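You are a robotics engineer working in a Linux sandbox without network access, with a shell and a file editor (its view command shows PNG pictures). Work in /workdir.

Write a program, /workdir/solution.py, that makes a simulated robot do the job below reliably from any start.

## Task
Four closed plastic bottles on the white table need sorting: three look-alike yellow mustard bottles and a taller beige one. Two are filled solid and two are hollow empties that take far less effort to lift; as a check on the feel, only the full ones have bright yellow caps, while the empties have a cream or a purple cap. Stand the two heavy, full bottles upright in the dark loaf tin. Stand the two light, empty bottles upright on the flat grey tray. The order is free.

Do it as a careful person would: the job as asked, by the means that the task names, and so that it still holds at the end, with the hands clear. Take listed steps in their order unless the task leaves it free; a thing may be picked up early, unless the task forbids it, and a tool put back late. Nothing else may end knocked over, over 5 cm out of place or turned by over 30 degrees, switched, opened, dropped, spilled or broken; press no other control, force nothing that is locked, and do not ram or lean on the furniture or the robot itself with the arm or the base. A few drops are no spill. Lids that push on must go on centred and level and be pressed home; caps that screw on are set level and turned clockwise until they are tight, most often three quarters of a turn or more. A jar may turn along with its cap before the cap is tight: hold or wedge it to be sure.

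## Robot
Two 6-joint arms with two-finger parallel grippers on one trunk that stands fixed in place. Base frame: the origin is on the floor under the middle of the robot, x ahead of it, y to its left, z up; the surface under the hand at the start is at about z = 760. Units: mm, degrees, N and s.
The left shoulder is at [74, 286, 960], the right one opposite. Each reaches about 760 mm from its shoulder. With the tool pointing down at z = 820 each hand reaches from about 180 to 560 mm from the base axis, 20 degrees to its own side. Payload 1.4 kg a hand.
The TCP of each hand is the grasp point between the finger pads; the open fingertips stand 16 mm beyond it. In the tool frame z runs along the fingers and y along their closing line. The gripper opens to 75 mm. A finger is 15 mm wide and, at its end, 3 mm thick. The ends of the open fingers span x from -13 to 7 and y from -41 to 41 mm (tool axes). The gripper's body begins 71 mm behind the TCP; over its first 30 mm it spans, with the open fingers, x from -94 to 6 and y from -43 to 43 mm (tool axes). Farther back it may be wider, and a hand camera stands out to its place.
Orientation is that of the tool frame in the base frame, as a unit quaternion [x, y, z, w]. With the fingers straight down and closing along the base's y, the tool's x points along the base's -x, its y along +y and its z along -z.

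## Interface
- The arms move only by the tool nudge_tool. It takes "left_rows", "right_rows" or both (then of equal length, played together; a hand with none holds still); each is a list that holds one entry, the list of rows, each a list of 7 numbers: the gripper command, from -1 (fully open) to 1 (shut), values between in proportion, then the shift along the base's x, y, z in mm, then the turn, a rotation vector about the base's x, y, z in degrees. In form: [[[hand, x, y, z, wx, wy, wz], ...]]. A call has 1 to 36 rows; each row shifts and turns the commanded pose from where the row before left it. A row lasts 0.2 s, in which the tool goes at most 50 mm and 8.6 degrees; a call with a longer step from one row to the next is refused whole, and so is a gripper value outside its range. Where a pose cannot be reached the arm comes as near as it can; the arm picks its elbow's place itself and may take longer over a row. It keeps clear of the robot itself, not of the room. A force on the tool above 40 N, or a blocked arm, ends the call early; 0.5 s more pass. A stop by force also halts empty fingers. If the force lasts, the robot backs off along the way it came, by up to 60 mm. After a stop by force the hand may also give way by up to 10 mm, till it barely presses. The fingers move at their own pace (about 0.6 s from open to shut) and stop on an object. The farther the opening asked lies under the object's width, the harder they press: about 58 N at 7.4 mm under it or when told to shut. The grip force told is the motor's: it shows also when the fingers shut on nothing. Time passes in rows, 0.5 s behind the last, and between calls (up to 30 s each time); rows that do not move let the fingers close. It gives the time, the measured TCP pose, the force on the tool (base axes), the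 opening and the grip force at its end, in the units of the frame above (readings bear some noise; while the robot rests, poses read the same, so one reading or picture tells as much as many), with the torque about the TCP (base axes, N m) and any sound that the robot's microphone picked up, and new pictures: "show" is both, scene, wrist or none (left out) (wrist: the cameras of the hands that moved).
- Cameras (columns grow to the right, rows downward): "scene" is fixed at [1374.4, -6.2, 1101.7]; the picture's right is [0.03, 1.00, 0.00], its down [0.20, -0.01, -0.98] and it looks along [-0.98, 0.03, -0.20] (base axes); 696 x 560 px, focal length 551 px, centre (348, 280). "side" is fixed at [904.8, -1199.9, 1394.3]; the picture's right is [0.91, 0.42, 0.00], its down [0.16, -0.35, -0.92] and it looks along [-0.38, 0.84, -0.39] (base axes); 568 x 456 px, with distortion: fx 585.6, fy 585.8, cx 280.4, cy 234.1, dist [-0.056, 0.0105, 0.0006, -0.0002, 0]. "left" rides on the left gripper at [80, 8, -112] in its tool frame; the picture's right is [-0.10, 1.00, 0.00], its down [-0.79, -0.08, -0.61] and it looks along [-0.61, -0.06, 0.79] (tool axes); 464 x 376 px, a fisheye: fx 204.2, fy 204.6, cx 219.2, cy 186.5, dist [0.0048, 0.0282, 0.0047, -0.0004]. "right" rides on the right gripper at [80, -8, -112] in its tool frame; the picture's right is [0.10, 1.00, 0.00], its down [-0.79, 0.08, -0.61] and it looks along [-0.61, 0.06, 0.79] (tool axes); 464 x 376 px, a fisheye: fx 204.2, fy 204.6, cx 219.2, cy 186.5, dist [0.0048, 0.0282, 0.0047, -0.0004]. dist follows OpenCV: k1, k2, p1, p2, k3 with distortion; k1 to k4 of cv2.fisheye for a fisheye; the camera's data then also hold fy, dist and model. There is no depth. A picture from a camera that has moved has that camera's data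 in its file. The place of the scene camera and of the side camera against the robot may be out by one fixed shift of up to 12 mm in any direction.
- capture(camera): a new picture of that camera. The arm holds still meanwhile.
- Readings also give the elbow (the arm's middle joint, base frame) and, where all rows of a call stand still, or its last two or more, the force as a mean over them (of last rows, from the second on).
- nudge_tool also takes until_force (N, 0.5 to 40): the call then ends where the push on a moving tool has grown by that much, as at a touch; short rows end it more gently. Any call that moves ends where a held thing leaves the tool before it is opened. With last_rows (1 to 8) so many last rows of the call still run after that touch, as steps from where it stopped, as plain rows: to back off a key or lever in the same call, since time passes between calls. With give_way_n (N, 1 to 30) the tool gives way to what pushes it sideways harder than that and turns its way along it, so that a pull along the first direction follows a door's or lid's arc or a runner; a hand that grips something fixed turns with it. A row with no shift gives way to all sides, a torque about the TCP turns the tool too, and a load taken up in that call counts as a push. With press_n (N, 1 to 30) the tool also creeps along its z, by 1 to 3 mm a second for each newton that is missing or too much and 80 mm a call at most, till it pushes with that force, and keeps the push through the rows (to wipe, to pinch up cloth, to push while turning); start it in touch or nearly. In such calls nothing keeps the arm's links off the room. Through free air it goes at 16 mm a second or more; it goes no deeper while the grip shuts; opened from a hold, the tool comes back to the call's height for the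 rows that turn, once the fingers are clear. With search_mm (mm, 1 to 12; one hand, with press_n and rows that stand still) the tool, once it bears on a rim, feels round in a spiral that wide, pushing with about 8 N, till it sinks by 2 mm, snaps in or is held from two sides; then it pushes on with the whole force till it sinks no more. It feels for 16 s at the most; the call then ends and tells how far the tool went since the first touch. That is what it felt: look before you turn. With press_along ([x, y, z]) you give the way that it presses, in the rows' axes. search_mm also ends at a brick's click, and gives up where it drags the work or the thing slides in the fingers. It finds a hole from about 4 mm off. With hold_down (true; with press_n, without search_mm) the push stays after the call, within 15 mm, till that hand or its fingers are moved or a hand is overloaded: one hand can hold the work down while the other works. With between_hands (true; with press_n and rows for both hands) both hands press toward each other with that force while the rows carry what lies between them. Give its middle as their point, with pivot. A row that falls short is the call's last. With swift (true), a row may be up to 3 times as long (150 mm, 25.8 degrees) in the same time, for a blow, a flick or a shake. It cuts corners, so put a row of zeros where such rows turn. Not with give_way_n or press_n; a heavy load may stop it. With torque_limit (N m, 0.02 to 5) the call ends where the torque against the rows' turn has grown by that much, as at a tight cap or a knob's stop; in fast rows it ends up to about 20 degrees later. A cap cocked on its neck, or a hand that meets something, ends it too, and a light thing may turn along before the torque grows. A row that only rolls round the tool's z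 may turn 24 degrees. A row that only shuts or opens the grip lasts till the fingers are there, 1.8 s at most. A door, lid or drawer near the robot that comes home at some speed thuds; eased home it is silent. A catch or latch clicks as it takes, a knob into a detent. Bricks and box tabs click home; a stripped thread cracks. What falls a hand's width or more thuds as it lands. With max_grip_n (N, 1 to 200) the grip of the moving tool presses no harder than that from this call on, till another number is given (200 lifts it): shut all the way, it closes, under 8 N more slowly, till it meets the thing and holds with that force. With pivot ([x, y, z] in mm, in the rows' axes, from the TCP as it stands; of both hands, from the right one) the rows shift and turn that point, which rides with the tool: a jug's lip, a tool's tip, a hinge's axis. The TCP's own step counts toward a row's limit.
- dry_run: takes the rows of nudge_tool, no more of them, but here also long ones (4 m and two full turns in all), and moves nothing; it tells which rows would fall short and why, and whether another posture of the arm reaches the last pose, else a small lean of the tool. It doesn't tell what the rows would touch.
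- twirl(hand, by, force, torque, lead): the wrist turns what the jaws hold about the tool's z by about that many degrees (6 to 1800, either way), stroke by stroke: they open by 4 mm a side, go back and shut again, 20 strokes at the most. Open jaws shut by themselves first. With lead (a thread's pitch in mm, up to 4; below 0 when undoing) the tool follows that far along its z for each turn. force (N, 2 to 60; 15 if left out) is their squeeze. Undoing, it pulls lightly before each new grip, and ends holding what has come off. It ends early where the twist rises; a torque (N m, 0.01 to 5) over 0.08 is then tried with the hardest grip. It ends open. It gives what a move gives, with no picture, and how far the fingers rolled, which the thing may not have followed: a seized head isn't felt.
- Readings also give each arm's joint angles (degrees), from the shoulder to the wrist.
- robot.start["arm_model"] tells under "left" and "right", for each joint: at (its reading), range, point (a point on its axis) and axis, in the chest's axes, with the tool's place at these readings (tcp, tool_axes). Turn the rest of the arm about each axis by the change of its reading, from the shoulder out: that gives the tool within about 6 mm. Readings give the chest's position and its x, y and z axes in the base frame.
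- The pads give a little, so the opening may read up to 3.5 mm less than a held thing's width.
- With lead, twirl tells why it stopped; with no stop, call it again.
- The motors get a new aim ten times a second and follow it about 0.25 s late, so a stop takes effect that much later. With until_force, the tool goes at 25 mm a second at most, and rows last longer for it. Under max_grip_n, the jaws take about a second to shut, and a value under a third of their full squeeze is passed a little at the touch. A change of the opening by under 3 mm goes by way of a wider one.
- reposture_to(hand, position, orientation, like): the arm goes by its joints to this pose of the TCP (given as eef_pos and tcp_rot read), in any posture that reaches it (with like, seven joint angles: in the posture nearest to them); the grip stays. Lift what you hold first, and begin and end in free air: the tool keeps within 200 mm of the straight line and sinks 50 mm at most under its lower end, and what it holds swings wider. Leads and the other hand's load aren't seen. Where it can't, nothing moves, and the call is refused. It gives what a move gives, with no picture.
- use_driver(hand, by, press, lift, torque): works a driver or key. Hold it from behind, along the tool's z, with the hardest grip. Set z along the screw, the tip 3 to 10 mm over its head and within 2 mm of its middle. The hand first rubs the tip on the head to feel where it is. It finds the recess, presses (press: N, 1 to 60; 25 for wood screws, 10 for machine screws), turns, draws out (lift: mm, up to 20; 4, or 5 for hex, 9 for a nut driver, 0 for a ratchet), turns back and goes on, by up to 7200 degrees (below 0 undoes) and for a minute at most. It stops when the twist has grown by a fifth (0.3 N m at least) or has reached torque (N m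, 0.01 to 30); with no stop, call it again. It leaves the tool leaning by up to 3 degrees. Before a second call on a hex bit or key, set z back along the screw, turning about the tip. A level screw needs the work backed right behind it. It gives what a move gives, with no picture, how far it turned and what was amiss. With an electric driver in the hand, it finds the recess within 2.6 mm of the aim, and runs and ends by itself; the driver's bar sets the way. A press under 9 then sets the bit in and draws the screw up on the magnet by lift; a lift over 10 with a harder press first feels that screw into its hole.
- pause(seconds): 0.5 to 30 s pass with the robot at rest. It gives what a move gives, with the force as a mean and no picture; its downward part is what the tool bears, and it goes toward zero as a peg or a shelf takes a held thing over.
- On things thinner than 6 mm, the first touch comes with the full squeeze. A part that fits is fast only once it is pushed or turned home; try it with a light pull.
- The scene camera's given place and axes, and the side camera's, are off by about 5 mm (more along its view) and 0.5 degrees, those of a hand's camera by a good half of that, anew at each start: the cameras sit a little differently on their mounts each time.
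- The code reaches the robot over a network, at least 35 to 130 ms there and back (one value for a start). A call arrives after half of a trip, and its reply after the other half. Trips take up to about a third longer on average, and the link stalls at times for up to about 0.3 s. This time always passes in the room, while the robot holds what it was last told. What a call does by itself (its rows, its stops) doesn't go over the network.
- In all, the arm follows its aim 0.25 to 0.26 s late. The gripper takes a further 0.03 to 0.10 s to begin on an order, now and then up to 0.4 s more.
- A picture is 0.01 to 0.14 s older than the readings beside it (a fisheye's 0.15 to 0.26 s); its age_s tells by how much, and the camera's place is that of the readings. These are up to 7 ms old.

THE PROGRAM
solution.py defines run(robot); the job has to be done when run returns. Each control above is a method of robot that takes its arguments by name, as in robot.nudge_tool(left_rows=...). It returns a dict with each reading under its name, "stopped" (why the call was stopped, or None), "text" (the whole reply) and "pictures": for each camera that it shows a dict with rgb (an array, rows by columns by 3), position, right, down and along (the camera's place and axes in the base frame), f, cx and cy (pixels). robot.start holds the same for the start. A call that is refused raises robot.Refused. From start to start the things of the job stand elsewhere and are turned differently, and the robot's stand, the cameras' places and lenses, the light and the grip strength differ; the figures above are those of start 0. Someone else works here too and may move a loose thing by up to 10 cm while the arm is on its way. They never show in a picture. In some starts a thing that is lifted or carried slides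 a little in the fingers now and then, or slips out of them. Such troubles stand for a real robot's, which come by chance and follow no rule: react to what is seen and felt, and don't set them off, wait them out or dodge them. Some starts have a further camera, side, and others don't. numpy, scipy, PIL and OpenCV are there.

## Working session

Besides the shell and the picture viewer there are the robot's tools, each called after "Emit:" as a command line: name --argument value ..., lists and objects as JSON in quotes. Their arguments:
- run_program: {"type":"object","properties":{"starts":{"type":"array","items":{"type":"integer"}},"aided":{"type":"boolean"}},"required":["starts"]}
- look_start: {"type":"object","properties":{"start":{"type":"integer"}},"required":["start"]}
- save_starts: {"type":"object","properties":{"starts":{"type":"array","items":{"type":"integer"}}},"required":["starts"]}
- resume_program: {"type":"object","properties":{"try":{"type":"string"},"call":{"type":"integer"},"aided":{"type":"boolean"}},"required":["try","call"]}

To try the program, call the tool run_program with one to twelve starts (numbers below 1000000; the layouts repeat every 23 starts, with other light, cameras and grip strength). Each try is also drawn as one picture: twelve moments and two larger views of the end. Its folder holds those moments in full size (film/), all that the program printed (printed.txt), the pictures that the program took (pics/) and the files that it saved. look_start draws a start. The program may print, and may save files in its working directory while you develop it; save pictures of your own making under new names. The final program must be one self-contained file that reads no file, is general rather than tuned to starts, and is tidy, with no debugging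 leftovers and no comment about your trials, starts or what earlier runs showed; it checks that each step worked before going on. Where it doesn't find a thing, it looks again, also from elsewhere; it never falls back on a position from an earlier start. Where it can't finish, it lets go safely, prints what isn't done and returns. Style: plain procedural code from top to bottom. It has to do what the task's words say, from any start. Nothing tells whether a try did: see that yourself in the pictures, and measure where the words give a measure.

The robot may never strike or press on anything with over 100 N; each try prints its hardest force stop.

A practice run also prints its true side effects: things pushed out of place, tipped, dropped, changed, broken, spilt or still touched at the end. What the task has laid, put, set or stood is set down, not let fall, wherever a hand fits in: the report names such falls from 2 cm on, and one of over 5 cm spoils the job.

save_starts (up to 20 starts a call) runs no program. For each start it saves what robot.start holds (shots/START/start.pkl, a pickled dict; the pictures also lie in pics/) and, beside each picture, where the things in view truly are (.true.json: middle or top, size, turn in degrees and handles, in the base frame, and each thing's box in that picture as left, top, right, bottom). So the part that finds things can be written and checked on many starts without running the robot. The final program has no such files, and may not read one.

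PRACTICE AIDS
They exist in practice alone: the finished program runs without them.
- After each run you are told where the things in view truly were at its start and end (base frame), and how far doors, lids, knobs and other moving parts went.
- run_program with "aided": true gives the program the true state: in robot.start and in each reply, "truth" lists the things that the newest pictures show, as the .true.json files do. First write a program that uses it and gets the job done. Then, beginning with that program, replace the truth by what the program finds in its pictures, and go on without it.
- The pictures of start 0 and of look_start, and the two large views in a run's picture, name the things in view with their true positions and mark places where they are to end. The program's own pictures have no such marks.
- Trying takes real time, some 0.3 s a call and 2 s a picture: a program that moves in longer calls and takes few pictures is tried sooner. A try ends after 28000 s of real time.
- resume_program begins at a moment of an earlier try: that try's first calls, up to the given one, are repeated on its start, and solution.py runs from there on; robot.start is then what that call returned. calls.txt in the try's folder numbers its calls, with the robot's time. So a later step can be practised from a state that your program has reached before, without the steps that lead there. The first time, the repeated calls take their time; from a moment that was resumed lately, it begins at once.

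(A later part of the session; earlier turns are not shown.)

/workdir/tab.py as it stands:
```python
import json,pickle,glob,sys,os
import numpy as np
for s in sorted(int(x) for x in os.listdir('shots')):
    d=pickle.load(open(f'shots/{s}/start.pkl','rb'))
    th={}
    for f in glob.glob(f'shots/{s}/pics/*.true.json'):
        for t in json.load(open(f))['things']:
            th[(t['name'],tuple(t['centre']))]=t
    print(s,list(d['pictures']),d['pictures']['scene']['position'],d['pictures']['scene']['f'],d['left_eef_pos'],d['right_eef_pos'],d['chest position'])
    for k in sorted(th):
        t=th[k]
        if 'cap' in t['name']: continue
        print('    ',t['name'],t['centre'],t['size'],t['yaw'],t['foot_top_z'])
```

```bash
cd /workdir; cat shots/1/pics/*.true.json | tr '}' '\n' | grep -v '"centre"'; sed -i "s/th\[(t\['name'\],tuple(t\['centre'\]))\]=t/th[(t['name'],tuple(t.get('centre',[])))]=t/; s/print('    ',t\['name'\].*/print('    ',t['name'],t.get('centre'),t.get('size'),t.get('yaw'),t.get('foot_top_z'), t if 'centre' not in t else '')/" tab.py; python3 tab.py
```

```text
, {"name": "loaf tin", "top": [623.0, 352.0, 764.0], "size": [206.0, 86.0], "yaw": 174.0
]
, {"name": "loaf tin", "top": [623.0, 352.0, 764.0], "size": [206.0, 86.0], "yaw": 174.0
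]
, {"name": "loaf tin", "top": [623.0, 352.0, 764.0], "size": [206.0, 86.0], "yaw": 174.0
]
, {"name": "loaf tin", "top": [623.0, 352.0, 764.0], "size": [206.0, 86.0], "yaw": 174.0
]
0 ['scene', 'right', 'left', 'side'] [1374.4   -6.2 1101.7] 551.4 [266.9, 62.2, 1015.5] [303.7, -146.7, 1018.1] [-0.1, -0.0, 960.0]
     cleanser bottle [281.0, -74.0, 881.0] [99.0, 61.0, 243.0] -57.0 [760.0, 1003.0] 
     honey mustard bottle [656.0, -37.0, 840.0] [91.0, 55.0, 160.0] -67.0 [760.0, 920.0] 
     loaf tin [464.0, 378.0, 795.0] [250.0, 130.0, 70.0] -26.0 [760.0, 830.0] 
     mild mustard bottle [360.0, 168.0, 840.0] [91.0, 55.0, 160.0] 4.0 [760.0, 920.0] 
     mustard bottle [466.0, -5.0, 840.0] [91.0, 55.0, 160.0] 39.0 [760.0, 920.0] 
     object tray [529.0, -347.0, 771.0] [360.0, 270.0, 22.0] -17.0 [760.0, 782.0] 
1 ['scene', 'right', 'left', 'side'] [1645.7  496.5 1426.2] 769.3 [258.2, 90.5, 1015.3] [296.3, -160.4, 1017.7] [0.1, 0.1, 960.0]
     cleanser bottle [512.0, -30.0, 881.0] [99.0, 61.0, 243.0] 144.0 [760.0, 1003.0] 
     honey mustard bottle [663.0, -32.0, 840.0] [91.0, 55.0, 160.0] -127.0 [760.0, 920.0] 
     loaf tin None [206.0, 86.0] 174.0 None {'name': 'loaf tin', 'top': [623.0, 352.0, 764.0], 'size': [206.0, 86.0], 'yaw': 174.0}
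     mild mustard bottle [424.0, 190.0, 840.0] [91.0, 55.0, 160.0] 87.0 [760.0, 920.0] 
     mustard bottle [679.0, 85.0, 840.0] [91.0, 55.0, 160.0] 8.0 [760.0, 920.0] 
     object tray [603.0, -414.0, 771.0] [360.0, 270.0, 22.0] 87.0 [760.0, 782.0] 
2 ['scene', 'right', 'left', 'side'] [1170.2 -672.9 1256.3] 595.3 [295.4, 155.6, 1014.8] [297.5, -148.2, 1014.9] [-0.0, 0.0, 960.0]
     cleanser bottle [407.0, 2.0, 881.0] [99.0, 61.0, 243.0] -109.0 [760.0, 1003.0] 
     honey mustard bottle [608.0, -16.0, 840.0] [91.0, 55.0, 160.0] 170.0 [760.0, 920.0] 
     loaf tin [561.0, 367.0, 795.0] [250.0, 130.0, 70.0] 38.0 [760.0, 830.0] 
     mild mustard bottle [428.0, 158.0, 840.0] [91.0, 55.0, 160.0] -117.0 [760.0, 920.0] 
     mustard bottle [633.0, 148.0, 840.0] [91.0, 55.0, 160.0] 34.0 [760.0, 920.0] 
     object tray [536.0, -329.0, 771.0] [360.0, 270.0, 22.0] 23.0 [760.0, 782.0] 
3 ['scene', 'right', 'left', 'side'] [2082.3 -462.  1387.5] 769.3 [285.7, 170.8, 1015.1] [258.9, -88.2, 1014.8] [-0.1, 0.1, 960.1]
     cleanser bottle [483.0, 56.0, 881.0] [99.0, 61.0, 243.0] -143.0 [760.0, 1003.0] 
     honey mustard bottle [657.0, 93.0, 840.0] [91.0, 55.0, 160.0] 58.0 [760.0, 920.0] 
     loaf tin None [206.0, 86.0] 29.0 None {'name': 'loaf tin', 'top': [491.0, 390.0, 764.0], 'size': [206.0, 86.0], 'yaw': 29.0}
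     loaf tin [491.0, 390.0, 795.0] [250.0, 130.0, 70.0] 29.0 [760.0, 830.0] 
     mild mustard bottle [380.0, 140.0, 840.0] [91.0, 55.0, 160.0] -93.0 [760.0, 920.0] 
     mustard bottle [498.0, 193.0, 840.0] [91.0, 55.0, 160.0] 83.0 [760.0, 920.0] 
     object tray [487.0, -322.0, 771.0] [360.0, 270.0, 22.0] 90.0 [760.0, 782.0] 
4 ['scene', 'right', 'left', 'side'] [  174.  -1007.8  1205.5] 637.8 [266.9, 60.7, 1015.3] [305.0, -250.7, 1014.8] [-0.0, 0.1, 960.1]
     cleanser bottle [590.0, -226.0, 881.0] [99.0, 61.0, 243.0] -15.0 [760.0, 1003.0] 
     honey mustard bottle [679.0, 13.0, 840.0] [91.0, 55.0, 160.0] 45.0 [760.0, 920.0] 
     loaf tin None [206.0, 86.0] 89.0 None {'name': 'loaf tin', 'top': [445.0, 233.0, 764.0], 'size': [206.0, 86.0], 'yaw': 89.0}
     loaf tin [445.0, 233.0, 795.0] [250.0, 130.0, 70.0] 89.0 [760.0, 830.0] 
     mild mustard bottle [408.0, -17.0, 840.0] [91.0, 55.0, 160.0] -151.0 [760.0, 920.0] 
     mustard bottle [542.0, 12.0, 840.0] [91.0, 55.0, 160.0] -178.0 [760.0, 920.0] 
     object tray [546.0, -462.0, 771.0] [360.0, 270.0, 22.0] -176.0 [760.0, 782.0] 
5 ['scene', 'right', 'left', 'side'] [1333.1 1159.4 1345.3] 769.3 [286.4, 313.8, 1034.2] [397.1, -303.2, 884.5] [-0.2, -0.0, 960.1]
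     cleanser bottle [487.0, 192.0, 881.0] [99.0, 61.0, 243.0] 163.0 [760.0, 1003.0] 
     honey mustard bottle [681.0, 332.0, 840.0] [91.0, 55.0, 160.0] -40.0 [760.0, 920.0] 
     loaf tin None [206.0, 86.0] 29.0 None {'name': 'loaf tin', 'top': [466.0, 588.0, 764.0], 'size': [206.0, 86.0], 'yaw': 29.0}
     loaf tin [466.0, 588.0, 795.0] [250.0, 130.0, 70.0] 29.0 [760.0, 830.0] 
     mild mustard bottle [376.0, 389.0, 840.0] [91.0, 55.0, 160.0] 75.0 [760.0, 920.0] 
     mustard bottle [493.0, 406.0, 840.0] [91.0, 55.0, 160.0] -6.0 [760.0, 920.0] 
     object tray [474.0, -182.0, 771.0] [360.0, 270.0, 22.0] 4.0 [760.0, 782.0] 
6 ['scene', 'right', 'left', 'side'] [1591.4  724.6 1391.1] 769.3 [287.8, 167.1, 1015.3] [261.5, -81.9, 1015.2] [-0.0, -0.1, 960.1]
     cleanser bottle [542.0, 90.0, 881.0] [99.0, 61.0, 243.0] 159.0 [760.0, 1003.0] 
     honey mustard bottle [733.0, 179.0, 840.0] [91.0, 55.0, 160.0] -64.0 [760.0, 920.0] 
     loaf tin None [206.0, 86.0] 15.0 None {'name': 'loaf tin', 'top': [602.0, 455.0, 764.0], 'size': [206.0, 86.0], 'yaw': 15.0}
     mild mustard bottle [434.0, 216.0, 840.0] [91.0, 55.0, 160.0] 109.0 [760.0, 920.0] 
     mustard bottle [629.0, 215.0, 840.0] [91.0, 55.0, 160.0] -65.0 [760.0, 920.0] 
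     object tray [636.0, -195.0, 771.0] [360.0, 270.0, 22.0] 74.0 [760.0, 782.0] 
7 ['scene', 'right', 'left', 'side'] [1704.4 -143.3 1224.4] 769.3 [272.6, 188.2, 1015.4] [263.9, -65.5, 1014.8] [0.0, 0.1, 960.0]
     cleanser bottle [529.0, 57.0, 881.0] [99.0, 61.0, 243.0] -51.0 [760.0, 1003.0] 
     honey mustard bottle [734.0, 152.0, 840.0] [91.0, 55.0, 160.0] 59.0 [760.0, 920.0] 
     loaf tin None [206.0, 86.0] -5.0 None {'name': 'loaf tin', 'top': [452.0, 521.0, 764.0], 'size': [206.0, 86.0], 'yaw': -5.0}
     loaf tin [452.0, 521.0, 795.0] [250.0, 130.0, 70.0] -5.0 [760.0, 830.0] 
     mild mustard bottle [482.0, 180.0, 840.0] [91.0, 55.0, 160.0] 18.0 [760.0, 920.0] 
     mustard bottle [650.0, 277.0, 840.0] [91.0, 55.0, 160.0] -99.0 [760.0, 920.0] 
     object tray [574.0, -159.0, 771.0] [360.0, 270.0, 22.0] 3.0 [760.0, 782.0] 
8 ['scene', 'right', 'left', 'side'] [1021.4  738.6 1240.8] 609.8 [258.4, 84.1, 1015.3] [301.8, -149.9, 1017.9] [-0.2, 0.0, 960.1]
     cleanser bottle [409.0, -32.0, 881.0] [99.0, 61.0, 243.0] -10.0 [760.0, 1003.0] 
     honey mustard bottle [648.0, -81.0, 840.0] [91.0, 55.0, 160.0] -38.0 [760.0, 920.0] 
     loaf tin None [206.0, 86.0] -60.0 None {'name': 'loaf tin', 'top': [514.0, 362.0, 764.0], 'size': [206.0, 86.0], 'yaw': -60.0}
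     loaf tin [514.0, 362.0, 795.0] [250.0, 130.0, 70.0] -60.0 [760.0, 830.0] 
     mild mustard bottle [405.0, 130.0, 840.0] [91.0, 55.0, 160.0] 76.0 [760.0, 920.0] 
     mustard bottle [531.0, 134.0, 840.0] [91.0, 55.0, 160.0] 39.0 [760.0, 920.0] 
     object tray [504.0, -441.0, 771.0] [360.0, 270.0, 22.0] 21.0 [760.0, 782.0] 
9 ['scene', 'right', 'left', 'side'] [ 1650.  -1055.4  1507.2] 769.3 [297.4, 152.4, 1014.6] [283.1, -428.5, 1011.6] [-0.1, -0.1, 960.1]
     cleanser bottle [470.0, 10.0, 881.0] [99.0, 61.0, 243.0] -147.0 [760.0, 1003.0] 
     honey mustard bottle [706.0, 115.0, 840.0] [91.0, 55.0, 160.0] -63.0 [760.0, 920.0] 
     loaf tin None [206.0, 86.0] -76.0 None {'name': 'loaf tin', 'top': [417.0, 435.0, 764.0], 'size': [206.0, 86.0], 'yaw': -76.0}
     loaf tin [417.0, 435.0, 795.0] [250.0, 130.0, 70.0] -76.0 [760.0, 830.0] 
     mild mustard bottle [527.0, 209.0, 840.0] [91.0, 55.0, 160.0] -141.0 [760.0, 920.0] 
     mustard bottle [661.0, 344.0, 840.0] [91.0, 55.0, 160.0] -16.0 [760.0, 920.0] 
     object tray [613.0, -245.0, 771.0] [360.0, 270.0, 22.0] -95.0 [760.0, 782.0] 
10 ['scene', 'right', 'left', 'side'] [2367.2  783.2 1799. ] 769.3 [280.3, 179.6, 1014.7] [264.6, -69.3, 1015.1] [-0.1, 0.1, 960.2]
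     cleanser bottle [412.0, -5.0, 881.0] [99.0, 61.0, 243.0] -89.0 [760.0, 1003.0] 
     honey mustard bottle [668.0, 83.0, 840.0] [91.0, 55.0, 160.0] -136.0 [760.0, 920.0] 
     loaf tin None [206.0, 86.0] -125.0 None {'name': 'loaf tin', 'top': [435.0, 410.0, 764.0], 'size': [206.0, 86.0], 'yaw': -125.0}
     loaf tin [435.0, 410.0, 795.0] [250.0, 130.0, 70.0] -125.0 [760.0, 830.0] 
     mild mustard bottle [334.0, 139.0, 840.0] [91.0, 55.0, 160.0] -60.0 [760.0, 920.0] 
     mustard bottle [531.0, 195.0, 840.0] [91.0, 55.0, 160.0] -59.0 [760.0, 920.0] 
     object tray [528.0, -292.0, 771.0] [360.0, 270.0, 22.0] 108.0 [760.0, 782.0] 
11 ['scene', 'right', 'left', 'side'] [1623.1  393.5 1375.9] 769.3 [277.7, 184.0, 1014.8] [268.2, -38.0, 1015.7] [0.1, 0.2, 960.0]
     cleanser bottle [436.0, 93.0, 881.0] [99.0, 61.0, 243.0] -170.0 [760.0, 1003.0] 
     honey mustard bottle [627.0, 139.0, 840.0] [91.0, 55.0, 160.0] 52.0 [760.0, 920.0] 
     loaf tin None [206.0, 86.0] 154.0 None {'name': 'loaf tin', 'top': [461.0, 443.0, 764.0], 'size': [206.0, 86.0], 'yaw': 154.0}
     loaf tin [461.0, 443.0, 795.0] [250.0, 130.0, 70.0] 154.0 [760.0, 830.0] 
     mild mustard bottle [441.0, 210.0, 840.0] [91.0, 55.0, 160.0] 83.0 [760.0, 920.0] 
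     mustard bottle [534.0, 259.0, 840.0] [91.0, 55.0, 160.0] 104.0 [760.0, 920.0] 
     object tray [574.0, -147.0, 771.0] [360.0, 270.0, 22.0] -4.0 [760.0, 782.0] 
12 ['scene', 'right', 'left', 'side'] [-288.  1013.4 1405.2] 769.3 [309.8, 283.1, 1014.7] [270.3, -33.3, 1014.4] [0.0, 0.2, 960.0]
     cleanser bottle [448.0, 99.0, 881.0] [99.0, 61.0, 243.0] 13.0 [760.0, 1003.0] 
     honey mustard bottle [711.0, 96.0, 840.0] [91.0, 55.0, 160.0] -126.0 [760.0, 920.0] 
     loaf tin None [206.0, 86.0] -2.0 None {'name': 'loaf tin', 'top': [461.0, 488.0, 764.0], 'size': [206.0, 86.0], 'yaw': -2.0}
     loaf tin [461.0, 488.0, 795.0] [250.0, 130.0, 70.0] -2.0 [760.0, 830.0] 
     mild mustard bottle [342.0, 361.0, 840.0] [91.0, 55.0, 160.0] 11.0 [760.0, 920.0] 
     mustard bottle [498.0, 219.0, 840.0] [91.0, 55.0, 160.0] -97.0 [760.0, 920.0] 
     object tray [498.0, -125.0, 771.0] [360.0, 270.0, 22.0] 179.0 [760.0, 782.0] 
13 ['scene', 'right', 'left', 'side'] [2173.   117.6 1446.5] 769.3 [302.9, 254.3, 1014.6] [295.8, -6.3, 1012.2] [-0.0, -0.1, 959.9]
     cleanser bottle [517.0, 73.0, 881.0] [99.0, 61.0, 243.0] -106.0 [760.0, 1003.0] 
     honey mustard bottle [669.0, 138.0, 840.0] [91.0, 55.0, 160.0] 75.0 [760.0, 920.0] 
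     loaf tin None [206.0, 86.0] 140.0 None {'name': 'loaf tin', 'top': [518.0, 573.0, 764.0], 'size': [206.0, 86.0], 'yaw': 140.0}
     loaf tin [518.0, 573.0, 795.0] [250.0, 130.0, 70.0] 140.0 [760.0, 830.0] 
     mild mustard bottle [424.0, 155.0, 840.0] [91.0, 55.0, 160.0] 105.0 [760.0, 920.0] 
     mustard bottle [570.0, 227.0, 840.0] [91.0, 55.0, 160.0] -59.0 [760.0, 920.0] 
     object tray [455.0, -202.0, 771.0] [360.0, 270.0, 22.0] -78.0 [760.0, 782.0] 
14 ['scene', 'right', 'left', 'side'] [1120.3 -839.6 1255.5] 642.6 [266.2, 56.9, 1016.0] [293.1, -162.2, 1014.6] [-0.1, 0.1, 960.0]
     cleanser bottle [432.0, -81.0, 881.0] [99.0, 61.0, 243.0] -154.0 [760.0, 1003.0] 
     honey mustard bottle [750.0, -82.0, 840.0] [91.0, 55.0, 160.0] 21.0 [760.0, 920.0] 
     mild mustard bottle [386.0, 58.0, 840.0] [91.0, 55.0, 160.0] 61.0 [760.0, 920.0] 
     mustard bottle [616.0, 172.0, 840.0] [91.0, 55.0, 160.0] -27.0 [760.0, 920.0] 
     object tray [522.0, -435.0, 771.0] [360.0, 270.0, 22.0] 82.0 [760.0, 782.0] 
15 ['scene', 'right', 'left', 'side'] [1295.7  313.9 1173.1] 737.0 [293.0, 158.5, 1014.8] [300.4, -143.0, 1015.2] [-0.2, -0.0, 960.2]
     cleanser bottle [515.0, 25.0, 881.0] [99.0, 61.0, 243.0] 129.0 [760.0, 1003.0] 
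     honey mustard bottle [614.0, 38.0, 840.0] [91.0, 55.0, 160.0] -85.0 [760.0, 920.0] 
     loaf tin None [206.0, 86.0] 2.0 None {'name': 'loaf tin', 'top': [570.0, 323.0, 764.0], 'size': [206.0, 86.0], 'yaw': 2.0}
     loaf tin [570.0, 323.0, 795.0] [250.0, 130.0, 70.0] 2.0 [760.0, 830.0] 
     mild mustard bottle [395.0, 63.0, 840.0] [91.0, 55.0, 160.0] 15.0 [760.0, 920.0] 
     mustard bottle [579.0, 185.0, 840.0] [91.0, 55.0, 160.0] 51.0 [760.0, 920.0] 
     object tray [437.0, -292.0, 771.0] [360.0, 270.0, 22.0] -100.0 [760.0, 782.0] 
16 ['scene', 'right', 'left', 'side'] [1352.6  358.4 1218.2] 622.7 [279.1, 185.2, 1014.6] [255.2, -98.8, 1014.2] [0.2, 0.0, 960.1]
     cleanser bottle [477.0, 60.0, 881.0] [99.0, 61.0, 243.0] 130.0 [760.0, 1003.0] 
     honey mustard bottle [625.0, -35.0, 840.0] [91.0, 55.0, 160.0] 174.0 [760.0, 920.0] 
     loaf tin None [206.0, 86.0] -167.0 None {'name': 'loaf tin', 'top': [423.0, 489.0, 764.0], 'size': [206.0, 86.0], 'yaw': -167.0}
     loaf tin [423.0, 489.0, 795.0] [250.0, 130.0, 70.0] -167.0 [760.0, 830.0] 
     mild mustard bottle [461.0, 186.0, 840.0] [91.0, 55.0, 160.0] -78.0 [760.0, 920.0] 
     mustard bottle [625.0, 160.0, 840.0] [91.0, 55.0, 160.0] 6.0 [760.0, 920.0] 
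     object tray [564.0, -253.0, 771.0] [360.0, 270.0, 22.0] -11.0 [760.0, 782.0] 
17 ['scene', 'right', 'left', 'side'] [2187.4  -20.8 1227.4] 769.3 [306.5, 132.0, 1015.9] [258.0, -92.4, 1014.5] [-0.1, -0.0, 960.0]
     cleanser bottle [409.0, -1.0, 881.0] [99.0, 61.0, 243.0] -67.0 [760.0, 1003.0] 
     honey mustard bottle [676.0, 98.0, 840.0] [91.0, 55.0, 160.0] -68.0 [760.0, 920.0] 
     loaf tin None [206.0, 86.0] 173.0 None {'name': 'loaf tin', 'top': [500.0, 414.0, 764.0], 'size': [206.0, 86.0], 'yaw': 173.0}
     loaf tin [500.0, 414.0, 795.0] [250.0, 130.0, 70.0] 173.0 [760.0, 830.0] 
     mild mustard bottle [410.0, 162.0, 840.0] [91.0, 55.0, 160.0] 89.0 [760.0, 920.0] 
     mustard bottle [540.0, 217.0, 840.0] [91.0, 55.0, 160.0] -99.0 [760.0, 920.0] 
     object tray [465.0, -385.0, 771.0] [360.0, 270.0, 22.0] 97.0 [760.0, 782.0] 
18 ['scene', 'right', 'left', 'side'] [1527.  1272.4 1392.1] 769.3 [260.3, 78.8, 1015.3] [300.9, -151.3, 1018.2] [-0.1, 0.1, 959.9]
     cleanser bottle [497.0, -28.0, 881.0] [99.0, 61.0, 243.0] -61.0 [760.0, 1003.0] 
     honey mustard bottle [782.0, -47.0, 840.0] [91.0, 55.0, 160.0] -117.0 [760.0, 920.0] 
     loaf tin None [206.0, 86.0] 82.0 None {'name': 'loaf tin', 'top': [425.0, 305.0, 764.0], 'size': [206.0, 86.0], 'yaw': 82.0}
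     loaf tin [425.0, 305.0, 795.0] [250.0, 130.0, 70.0] 82.0 [760.0, 830.0] 
     mild mustard bottle [379.0, 91.0, 840.0] [91.0, 55.0, 160.0] 155.0 [760.0, 920.0] 
     mustard bottle [625.0, 84.0, 840.0] [91.0, 55.0, 160.0] 32.0 [760.0, 920.0] 
     object tray [488.0, -355.0, 771.0] [360.0, 270.0, 22.0] -118.0 [760.0, 782.0] 
19 ['scene', 'right', 'left', 'side'] [  59.4 -992.8 1240.2] 615.9 [258.0, 86.5, 1015.3] [259.3, -81.1, 1014.7] [-0.1, 0.2, 960.1]
     cleanser bottle [473.0, 24.0, 881.0] [99.0, 61.0, 243.0] -67.0 [760.0, 1003.0] 
     honey mustard bottle [730.0, 4.0, 840.0] [91.0, 55.0, 160.0] -46.0 [760.0, 920.0] 
     loaf tin None [206.0, 86.0] 22.0 None {'name': 'loaf tin', 'top': [565.0, 430.0, 764.0], 'size': [206.0, 86.0], 'yaw': 22.0}
     mild mustard bottle [416.0, 254.0, 840.0] [91.0, 55.0, 160.0] 163.0 [760.0, 920.0] 
     mustard bottle [453.0, 149.0, 840.0] [91.0, 55.0, 160.0] 179.0 [760.0, 920.0] 
     object tray [577.0, -414.0, 771.0] [360.0, 270.0, 22.0] -48.0 [760.0, 782.0] 
20 ['scene', 'right', 'left', 'side'] [2137.6  154.3 1553.7] 769.3 [299.8, 144.1, 1015.2] [295.2, -153.1, 1015.0] [-0.1, 0.0, 960.1]
     cleanser bottle [416.0, -21.0, 881.0] [99.0, 61.0, 243.0] -95.0 [760.0, 1003.0] 
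     honey mustard bottle [629.0, 28.0, 840.0] [91.0, 55.0, 160.0] -71.0 [760.0, 920.0] 
     loaf tin None [206.0, 86.0] 80.0 None {'name': 'loaf tin', 'top': [509.0, 423.0, 764.0], 'size': [206.0, 86.0], 'yaw': 80.0}
     loaf tin [509.0, 423.0, 795.0] [250.0, 130.0, 70.0] 80.0 [760.0, 830.0] 
     mild mustard bottle [409.0, 132.0, 840.0] [91.0, 55.0, 160.0] 40.0 [760.0, 920.0] 
     mustard bottle [542.0, 129.0, 840.0] [91.0, 55.0, 160.0] -93.0 [760.0, 920.0] 
     object tray [554.0, -353.0, 771.0] [360.0, 270.0, 22.0] -126.0 [760.0, 782.0] 
21 ['scene', 'right', 'left', 'side'] [ 157.3  745.9 1307.7] 588.5 [259.1, 87.5, 1015.0] [279.8, -179.5, 1014.3] [-0.1, 0.0, 959.9]
     cleanser bottle [550.0, -70.0, 881.0] [99.0, 61.0, 243.0] 42.0 [760.0, 1003.0] 
     honey mustard bottle [724.0, -60.0, 840.0] [91.0, 55.0, 160.0] 19.0 [760.0, 920.0] 
     loaf tin None [206.0, 86.0] 178.0 None {'name': 'loaf tin', 'top': [498.0, 333.0, 764.0], 'size': [206.0, 86.0], 'yaw': 178.0}
     loaf tin [498.0, 333.0, 795.0] [250.0, 130.0, 70.0] 178.0 [760.0, 830.0] 
     mild mustard bottle [377.0, 20.0, 840.0] [91.0, 55.0, 160.0] -72.0 [760.0, 920.0] 
     mustard bottle [661.0, 95.0, 840.0] [91.0, 55.0, 160.0] -165.0 [760.0, 920.0] 
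     object tray [544.0, -399.0, 771.0] [360.0, 270.0, 22.0] -28.0 [760.0, 782.0] 
22 ['scene', 'right', 'left', 'side'] [ 594.7  994.  1241.7] 582.1 [288.8, 165.3, 1014.9] [255.5, -94.2, 1015.2] [0.1, 0.1, 960.2]
     cleanser bottle [461.0, 48.0, 881.0] [99.0, 61.0, 243.0] 148.0 [760.0, 1003.0] 
     honey mustard bottle [624.0, 14.0, 840.0] [91.0, 55.0, 160.0] 3.0 [760.0, 920.0] 
     loaf tin None [206.0, 86.0] -92.0 None {'name': 'loaf tin', 'top': [667.0, 423.0, 764.0], 'size': [206.0, 86.0], 'yaw': -92.0}
     mild mustard bottle [547.0, 151.0, 840.0] [91.0, 55.0, 160.0] 176.0 [760.0, 920.0] 
     mustard bottle [478.0, 259.0, 840.0] [91.0, 55.0, 160.0] -128.0 [760.0, 920.0] 
     object tray [633.0, -242.0, 771.0] [360.0, 270.0, 22.0] 176.0 [760.0, 782.0] 
23 ['scene', 'right', 'left', 'side'] [1268.8  369.3 1197.8] 620.6 [306.0, 136.7, 1015.1] [277.6, -181.0, 1014.1] [-0.1, 0.1, 960.0]
     cleanser bottle [281.0, -74.0, 881.0] [99.0, 61.0, 243.0] -57.0 [760.0, 1003.0] 
     honey mustard bottle [656.0, -37.0, 840.0] [91.0, 55.0, 160.0] -67.0 [760.0, 920.0] 
     loaf tin None [206.0, 86.0] -26.0 None {'name': 'loaf tin', 'top': [464.0, 378.0, 764.0], 'size': [206.0, 86.0], 'yaw': -26.0}
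     loaf tin [464.0, 378.0, 795.0] [250.0, 130.0, 70.0] -26.0 [760.0, 830.0] 
     mild mustard bottle [360.0, 168.0, 840.0] [91.0, 55.0, 160.0] 4.0 [760.0, 920.0] 
     mustard bottle [466.0, -5.0, 840.0] [91.0, 55.0, 160.0] 39.0 [760.0, 920.0] 
     object tray [529.0, -347.0, 771.0] [360.0, 270.0, 22.0] -17.0 [760.0, 782.0] 
24 ['scene', 'right', 'left', 'side'] [1675.1  513.3 1321.6] 769.3 [261.5, 75.2, 1015.6] [299.2, -154.7, 1018.1] [-0.0, 0.2, 960.2]
     cleanser bottle [512.0, -30.0, 881.0] [99.0, 61.0, 243.0] 144.0 [760.0, 1003.0] 
     honey mustard bottle [663.0, -32.0, 840.0] [91.0, 55.0, 160.0] -127.0 [760.0, 920.0] 
     mild mustard bottle [424.0, 190.0, 840.0] [91.0, 55.0, 160.0] 87.0 [760.0, 920.0] 
     mustard bottle [679.0, 85.0, 840.0] [91.0, 55.0, 160.0] 8.0 [760.0, 920.0] 
     object tray [603.0, -414.0, 771.0] [360.0, 270.0, 22.0] 87.0 [760.0, 782.0] 
25 ['scene', 'right', 'left', 'side'] [1568.2 -731.7 1289.3] 756.4 [255.8, 92.2, 1014.9] [259.4, -87.0, 1014.6] [0.2, -0.0, 959.9]
     cleanser bottle [407.0, 2.0, 881.0] [99.0, 61.0, 243.0] -109.0 [760.0, 1003.0] 
     honey mustard bottle [608.0, -16.0, 840.0] [91.0, 55.0, 160.0] 170.0 [760.0, 920.0] 
     loaf tin None [206.0, 86.0] 38.0 None {'name': 'loaf tin', 'top': [561.0, 367.0, 764.0], 'size': [206.0, 86.0], 'yaw': 38.0}
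     mild mustard bottle [428.0, 158.0, 840.0] [91.0, 55.0, 160.0] -117.0 [760.0, 920.0] 
     mustard bottle [633.0, 148.0, 840.0] [91.0, 55.0, 160.0] 34.0 [760.0, 920.0] 
     object tray [536.0, -329.0, 771.0] [360.0, 270.0, 22.0] 23.0 [760.0, 782.0] 
26 ['scene', 'right', 'left', 'side'] [2069.8 -485.2 1408.6] 769.3 [287.1, 171.5, 1014.9] [304.9, -137.3, 1015.1] [-0.1, 0.0, 960.0]
     cleanser bottle [483.0, 56.0, 881.0] [99.0, 61.0, 243.0] -143.0 [760.0, 1003.0] 
     honey mustard bottle [657.0, 93.0, 840.0] [91.0, 55.0, 160.0] 58.0 [760.0, 920.0] 
     loaf tin None [206.0, 86.0] 29.0 None {'name': 'loaf tin', 'top': [491.0, 390.0, 764.0], 'size': [206.0, 86.0], 'yaw': 29.0}
     loaf tin [491.0, 390.0, 795.0] [250.0, 130.0, 70.0] 29.0 [760.0, 830.0] 
     mild mustard bottle [380.0, 140.0, 840.0] [91.0, 55.0, 160.0] -93.0 [760.0, 920.0] 
     mustard bottle [498.0, 193.0, 840.0] [91.0, 55.0, 160.0] 83.0 [760.0, 920.0] 
     object tray [487.0, -322.0, 771.0] [360.0, 270.0, 22.0] 90.0 [760.0, 782.0] 
27 ['scene', 'right', 'left', 'side'] [  927.8 -1248.6  1454.6] 769.3 [305.1, 297.9, 1014.2] [292.0, -265.3, 1014.6] [-0.2, -0.0, 959.7]
     cleanser bottle [590.0, -226.0, 881.0] [99.0, 61.0, 243.0] -15.0 [760.0, 1003.0] 
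     honey mustard bottle [679.0, 13.0, 840.0] [91.0, 55.0, 160.0] 45.0 [760.0, 920.0] 
     loaf tin None [206.0, 86.0] 89.0 None {'name': 'loaf tin', 'top': [445.0, 233.0, 764.0], 'size': [206.0, 86.0], 'yaw': 89.0}
     loaf tin [445.0, 233.0, 795.0] [250.0, 130.0, 70.0] 89.0 [760.0, 830.0] 
     mild mustard bottle [408.0, -17.0, 840.0] [91.0, 55.0, 160.0] -151.0 [760.0, 920.0] 
     mustard bottle [542.0, 12.0, 840.0] [91.0, 55.0, 160.0] -178.0 [760.0, 920.0] 
     object tray [546.0, -462.0, 771.0] [360.0, 270.0, 22.0] -176.0 [760.0, 782.0] 
28 ['scene', 'right', 'left', 'side'] [1337.2 1189.6 1245.5] 769.3 [258.4, 299.4, 1013.8] [397.1, -303.3, 884.5] [-0.3, 0.1, 960.0]
     cleanser bottle [487.0, 192.0, 881.0] [99.0, 61.0, 243.0] 163.0 [760.0, 1003.0] 
     honey mustard bottle [681.0, 332.0, 840.0] [91.0, 55.0, 160.0] -40.0 [760.0, 920.0] 
     loaf tin None [206.0, 86.0] 29.0 None {'name': 'loaf tin', 'top': [466.0, 588.0, 764.0], 'size': [206.0, 86.0], 'yaw': 29.0}
     loaf tin [466.0, 588.0, 795.0] [250.0, 130.0, 70.0] 29.0 [760.0, 830.0] 
     mild mustard bottle [376.0, 389.0, 840.0] [91.0, 55.0, 160.0] 75.0 [760.0, 920.0] 
     mustard bottle [493.0, 406.0, 840.0] [91.0, 55.0, 160.0] -6.0 [760.0, 920.0] 
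     object tray [474.0, -182.0, 771.0] [360.0, 270.0, 22.0] 4.0 [760.0, 782.0] 
29 ['scene', 'right', 'left', 'side'] [1313.7  607.2 1159.4] 722.4 [294.4, 157.6, 1015.0] [268.6, -46.9, 1015.6] [-0.1, -0.2, 960.0]
     cleanser bottle [542.0, 90.0, 881.0] [99.0, 61.0, 243.0] 159.0 [760.0, 1003.0] 
     honey mustard bottle [733.0, 179.0, 840.0] [91.0, 55.0, 160.0] -64.0 [760.0, 920.0] 
     loaf tin None [206.0, 86.0] 15.0 None {'name': 'loaf tin', 'top': [602.0, 455.0, 764.0], 'size': [206.0, 86.0], 'yaw': 15.0}
     mild mustard bottle [434.0, 216.0, 840.0] [91.0, 55.0, 160.0] 109.0 [760.0, 920.0] 
     mustard bottle [629.0, 215.0, 840.0] [91.0, 55.0, 160.0] -65.0 [760.0, 920.0] 
     object tray [636.0, -195.0, 771.0] [360.0, 270.0, 22.0] 74.0 [760.0, 782.0] 
30 ['scene', 'right', 'left', 'side'] [ -43.1  858.6 1134.3] 698.1 [286.6, 169.4, 1015.3] [263.2, -67.4, 1014.7] [-0.1, 0.0, 960.0]
     cleanser bottle [529.0, 57.0, 881.0] [99.0, 61.0, 243.0] -51.0 [760.0, 1003.0] 
     honey mustard bottle [734.0, 152.0, 840.0] [91.0, 55.0, 160.0] 59.0 [760.0, 920.0] 
     loaf tin None [206.0, 86.0] -5.0 None {'name': 'loaf tin', 'top': [452.0, 521.0, 764.0], 'size': [206.0, 86.0], 'yaw': -5.0}
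     mild mustard bottle [482.0, 180.0, 840.0] [91.0, 55.0, 160.0] 18.0 [760.0, 920.0] 
     mustard bottle [650.0, 277.0, 840.0] [91.0, 55.0, 160.0] -99.0 [760.0, 920.0] 
     object tray [574.0, -159.0, 771.0] [360.0, 270.0, 22.0] 3.0 [760.0, 782.0] 
31 ['scene', 'right', 'left', 'side'] [1085.2  725.7 1107.4] 674.2 [252.3, 100.5, 1015.2] [300.3, -143.1, 1015.1] [0.1, -0.0, 960.1]
     cleanser bottle [409.0, -32.0, 881.0] [99.0, 61.0, 243.0] -10.0 [760.0, 1003.0] 
     honey mustard bottle [648.0, -81.0, 840.0] [91.0, 55.0, 160.0] -38.0 [760.0, 920.0] 
     loaf tin [514.0, 362.0, 795.0] [250.0, 130.0, 70.0] -60.0 [760.0, 830.0] 
     mild mustard bottle [405.0, 130.0, 840.0] [91.0, 55.0, 160.0] 76.0 [760.0, 920.0] 
     mustard bottle [531.0, 134.0, 840.0] [91.0, 55.0, 160.0] 39.0 [760.0, 920.0] 
     object tray [504.0, -441.0, 771.0] [360.0, 270.0, 22.0] 21.0 [760.0, 782.0] 
```

```bash
cd /workdir; mkdir -p view; cat > sheet.py <<'E'
import pickle,sys,cv2,numpy as np
def sheet(starts,cam,name,cols=3,w=None):
    ims=[]
    for s in starts:
        d=pickle.load(open(f'shots/{s}/start.pkl','rb'))
        if cam not in d['pictures']: continue
        im=d['pictures'][cam]['rgb'][:,:,::-1].copy()
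        if cam in('left','right'): im=im[::-1,::-1].copy()
        cv2.putText(im,str(s),(5,25),0,0.9,(0,0,255),2)
        ims.append(im)
    H=max(i.shape[0] for i in ims);W=max(i.shape[1] for i in ims)
    ims=[cv2.copyMakeBorder(i,0,H-i.shape[0],0,W-i.shape[1],0) for i in ims]
    while len(ims)%cols: ims.append(ims[0]*0)
    out=np.vstack([np.hstack(ims[i:i+cols]) for i in range(0,len(ims),cols)])
    if w: out=cv2.resize(out,(w,int(out.shape[0]*w/out.shape[1])),interpolation=cv2.INTER_AREA)
    cv2.imwrite(name,out)
sheet(range(0,12),'scene','view/sc0.jpg',4,2000)
sheet(range(12,24),'scene','view/sc1.jpg',4,2000)
sheet(range(0,12),'side','view/si0.jpg',4,2000)
sheet(range(0,12),'left','view/l0.jpg',4)
E
python3 sheet.py; python3 - <<'E'
import pickle
for s in range(32):
    d=pickle.load(open(f'/workdir/shots/{s}/start.pkl','rb'))
    p=d['pictures']
    print(s,[ (c,p[c]['rgb'].shape[:2],p[c]['f'],p[c].get('model')) for c in p], p['side']['position'])
E
```

```text
0 [('scene', (560, 696), 551.4, None), ('right', (376, 464), 204.2, 'fisheye'), ('left', (376, 464), 204.2, 'fisheye'), ('side', (456, 568), 585.6, 'radial')] [  904.8 -1199.9  1394.3]
1 [('scene', (560, 696), 769.3, None), ('right', (376, 464), 204.2, 'fisheye'), ('left', (376, 464), 204.2, 'fisheye'), ('side', (456, 568), 413.7, 'radial')] [1461.9 -400.9 1127.7]
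2 [('scene', (560, 696), 595.3, None), ('right', (376, 464), 204.2, 'fisheye'), ('left', (376, 464), 204.2, 'fisheye'), ('side', (456, 568), 585.6, 'radial')] [ 1703.1 -1151.3  1479.1]
3 [('scene', (560, 696), 769.3, None), ('right', (376, 464), 204.2, 'fisheye'), ('left', (376, 464), 204.2, 'fisheye'), ('side', (456, 568), 585.6, 'radial')] [1746.9  143.3 1288.3]
4 [('scene', (560, 696), 637.8, None), ('right', (376, 464), 204.2, 'fisheye'), ('left', (376, 464), 204.2, 'fisheye'), ('side', (456, 568), 585.6, 'radial')] [1391.9 -944.  1392.4]
5 [('scene', (560, 696), 769.3, None), ('right', (376, 464), 204.2, 'fisheye'), ('left', (376, 464), 204.2, 'fisheye'), ('side', (456, 568), 585.6, 'radial')] [ 361.3 1821.8 1546. ]
6 [('scene', (560, 696), 769.3, None), ('right', (376, 464), 204.2, 'fisheye'), ('left', (376, 464), 204.2, 'fisheye'), ('side', (456, 568), 585.6, 'radial')] [2292.1 1167.  1745.5]
7 [('scene', (560, 696), 769.3, None), ('right', (376, 464), 204.2, 'fisheye'), ('left', (376, 464), 204.2, 'fisheye'), ('side', (456, 568), 585.6, 'radial')] [2124.7  409.2 1193.3]
8 [('scene', (560, 696), 609.8, None), ('right', (376, 464), 204.2, 'fisheye'), ('left', (376, 464), 204.2, 'fisheye'), ('side', (456, 568), 412.4, 'radial')] [1445.2 -311.3 1104.2]
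9 [('scene', (560, 696), 769.3, None), ('right', (376, 464), 204.2, 'fisheye'), ('left', (376, 464), 204.2, 'fisheye'), ('side', (456, 568), 434.1, 'radial')] [1151.4 -588.8 1168.5]
10 [('scene', (560, 696), 769.3, None), ('right', (376, 464), 204.2, 'fisheye'), ('left', (376, 464), 204.2, 'fisheye'), ('side', (456, 568), 585.6, 'radial')] [1593.4  471.9 1461.1]
11 [('scene', (560, 696), 769.3, None), ('right', (376, 464), 204.2, 'fisheye'), ('left', (376, 464), 204.2, 'fisheye'), ('side', (456, 568), 585.6, 'radial')] [1193.6 -864.5 1255.6]
12 [('scene', (560, 696), 769.3, None), ('right', (376, 464), 204.2, 'fisheye'), ('left', (376, 464), 204.2, 'fisheye'), ('side', (456, 568), 585.6, 'radial')] [-843.6 1644.  1727.1]
13 [('scene', (560, 696), 769.3, None), ('right', (376, 464), 204.2, 'fisheye'), ('left', (376, 464), 204.2, 'fisheye'), ('side', (456, 568), 433.2, 'radial')] [1451.8  124.8 1241.1]
14 [('scene', (560, 696), 642.6, None), ('right', (376, 464), 204.2, 'fisheye'), ('left', (376, 464), 204.2, 'fisheye'), ('side', (456, 568), 455.5, 'radial')] [  398.7 -1060.9  1253.9]
15 [('scene', (560, 696), 737.0, None), ('right', (376, 464), 204.2, 'fisheye'), ('left', (376, 464), 204.2, 'fisheye'), ('side', (456, 568), 585.6, 'radial')] [-233.6 1474.2 1341. ]
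16 [('scene', (560, 696), 622.7, None), ('right', (376, 464), 204.2, 'fisheye'), ('left', (376, 464), 204.2, 'fisheye'), ('side', (456, 568), 585.6, 'radial')] [  986.4 -1501.   1420.2]
17 [('scene', (560, 696), 769.3, None), ('right', (376, 464), 204.2, 'fisheye'), ('left', (376, 464), 204.2, 'fisheye'), ('side', (456, 568), 585.6, 'radial')] [2041.   645.7 1227.1]
18 [('scene', (560, 696), 769.3, None), ('right', (376, 464), 204.2, 'fisheye'), ('left', (376, 464), 204.2, 'fisheye'), ('side', (456, 568), 585.6, 'radial')] [ 2184.4 -1359.7  1741.8]
19 [('scene', (560, 696), 615.9, None), ('right', (376, 464), 204.2, 'fisheye'), ('left', (376, 464), 204.2, 'fisheye'), ('side', (456, 568), 519.1, 'radial')] [1262.3  625.2 1240.9]
20 [('scene', (560, 696), 769.3, None), ('right', (376, 464), 204.2, 'fisheye'), ('left', (376, 464), 204.2, 'fisheye'), ('side', (456, 568), 585.6, 'radial')] [3168.7  263.2 1921.2]
21 [('scene', (560, 696), 588.5, None), ('right', (376, 464), 204.2, 'fisheye'), ('left', (376, 464), 204.2, 'fisheye'), ('side', (456, 568), 506.7, 'radial')] [1167.6 -767.6 1308.8]
22 [('scene', (560, 696), 582.1, None), ('right', (376, 464), 204.2, 'fisheye'), ('left', (376, 464), 204.2, 'fisheye'), ('side', (456, 568), 585.6, 'radial')] [ 656.6 1731.6 1377.3]
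23 [('scene', (560, 696), 620.6, None), ('right', (376, 464), 204.2, 'fisheye'), ('left', (376, 464), 204.2, 'fisheye'), ('side', (456, 568), 585.6, 'radial')] [  927.1 -1225.9  1282.2]
24 [('scene', (560, 696), 769.3, None), ('right', (376, 464), 204.2, 'fisheye'), ('left', (376, 464), 204.2, 'fisheye'), ('side', (456, 568), 414.5, 'radial')] [1462.3 -399.  1133.2]
25 [('scene', (560, 696), 756.4, None), ('right', (376, 464), 204.2, 'fisheye'), ('left', (376, 464), 204.2, 'fisheye'), ('side', (456, 568), 585.6, 'radial')] [ 2759.5 -1483.4  1818. ]
26 [('scene', (560, 696), 769.3, None), ('right', (376, 464), 204.2, 'fisheye'), ('left', (376, 464), 204.2, 'fisheye'), ('side', (456, 568), 585.6, 'radial')] [1466.4 -819.2 1304.4]
27 [('scene', (560, 696), 769.3, None), ('right', (376, 464), 204.2, 'fisheye'), ('left', (376, 464), 204.2, 'fisheye'), ('side', (456, 568), 585.6, 'radial')] [ 466.8 1123.  1289.5]
28 [('scene', (560, 696), 769.3, None), ('right', (376, 464), 204.2, 'fisheye'), ('left', (376, 464), 204.2, 'fisheye'), ('side', (456, 568), 585.6, 'radial')] [ 370.2 1491.9 1245.3]
29 [('scene', (560, 696), 722.4, None), ('right', (376, 464), 204.2, 'fisheye'), ('left', (376, 464), 204.2, 'fisheye'), ('side', (456, 568), 585.6, 'radial')] [1907.4 1027.8 1342.2]
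30 [('scene', (560, 696), 698.1, None), ('right', (376, 464), 204.2, 'fisheye'), ('left', (376, 464), 204.2, 'fisheye'), ('side', (456, 568), 508.1, 'radial')] [1369.2  357.6 1135.3]
31 [('scene', (560, 696), 674.2, None), ('right', (376, 464), 204.2, 'fisheye'), ('left', (376, 464), 204.2, 'fisheye'), ('side', (456, 568), 420.4, 'radial')] [1411.4 -363.5 1206.1]
```

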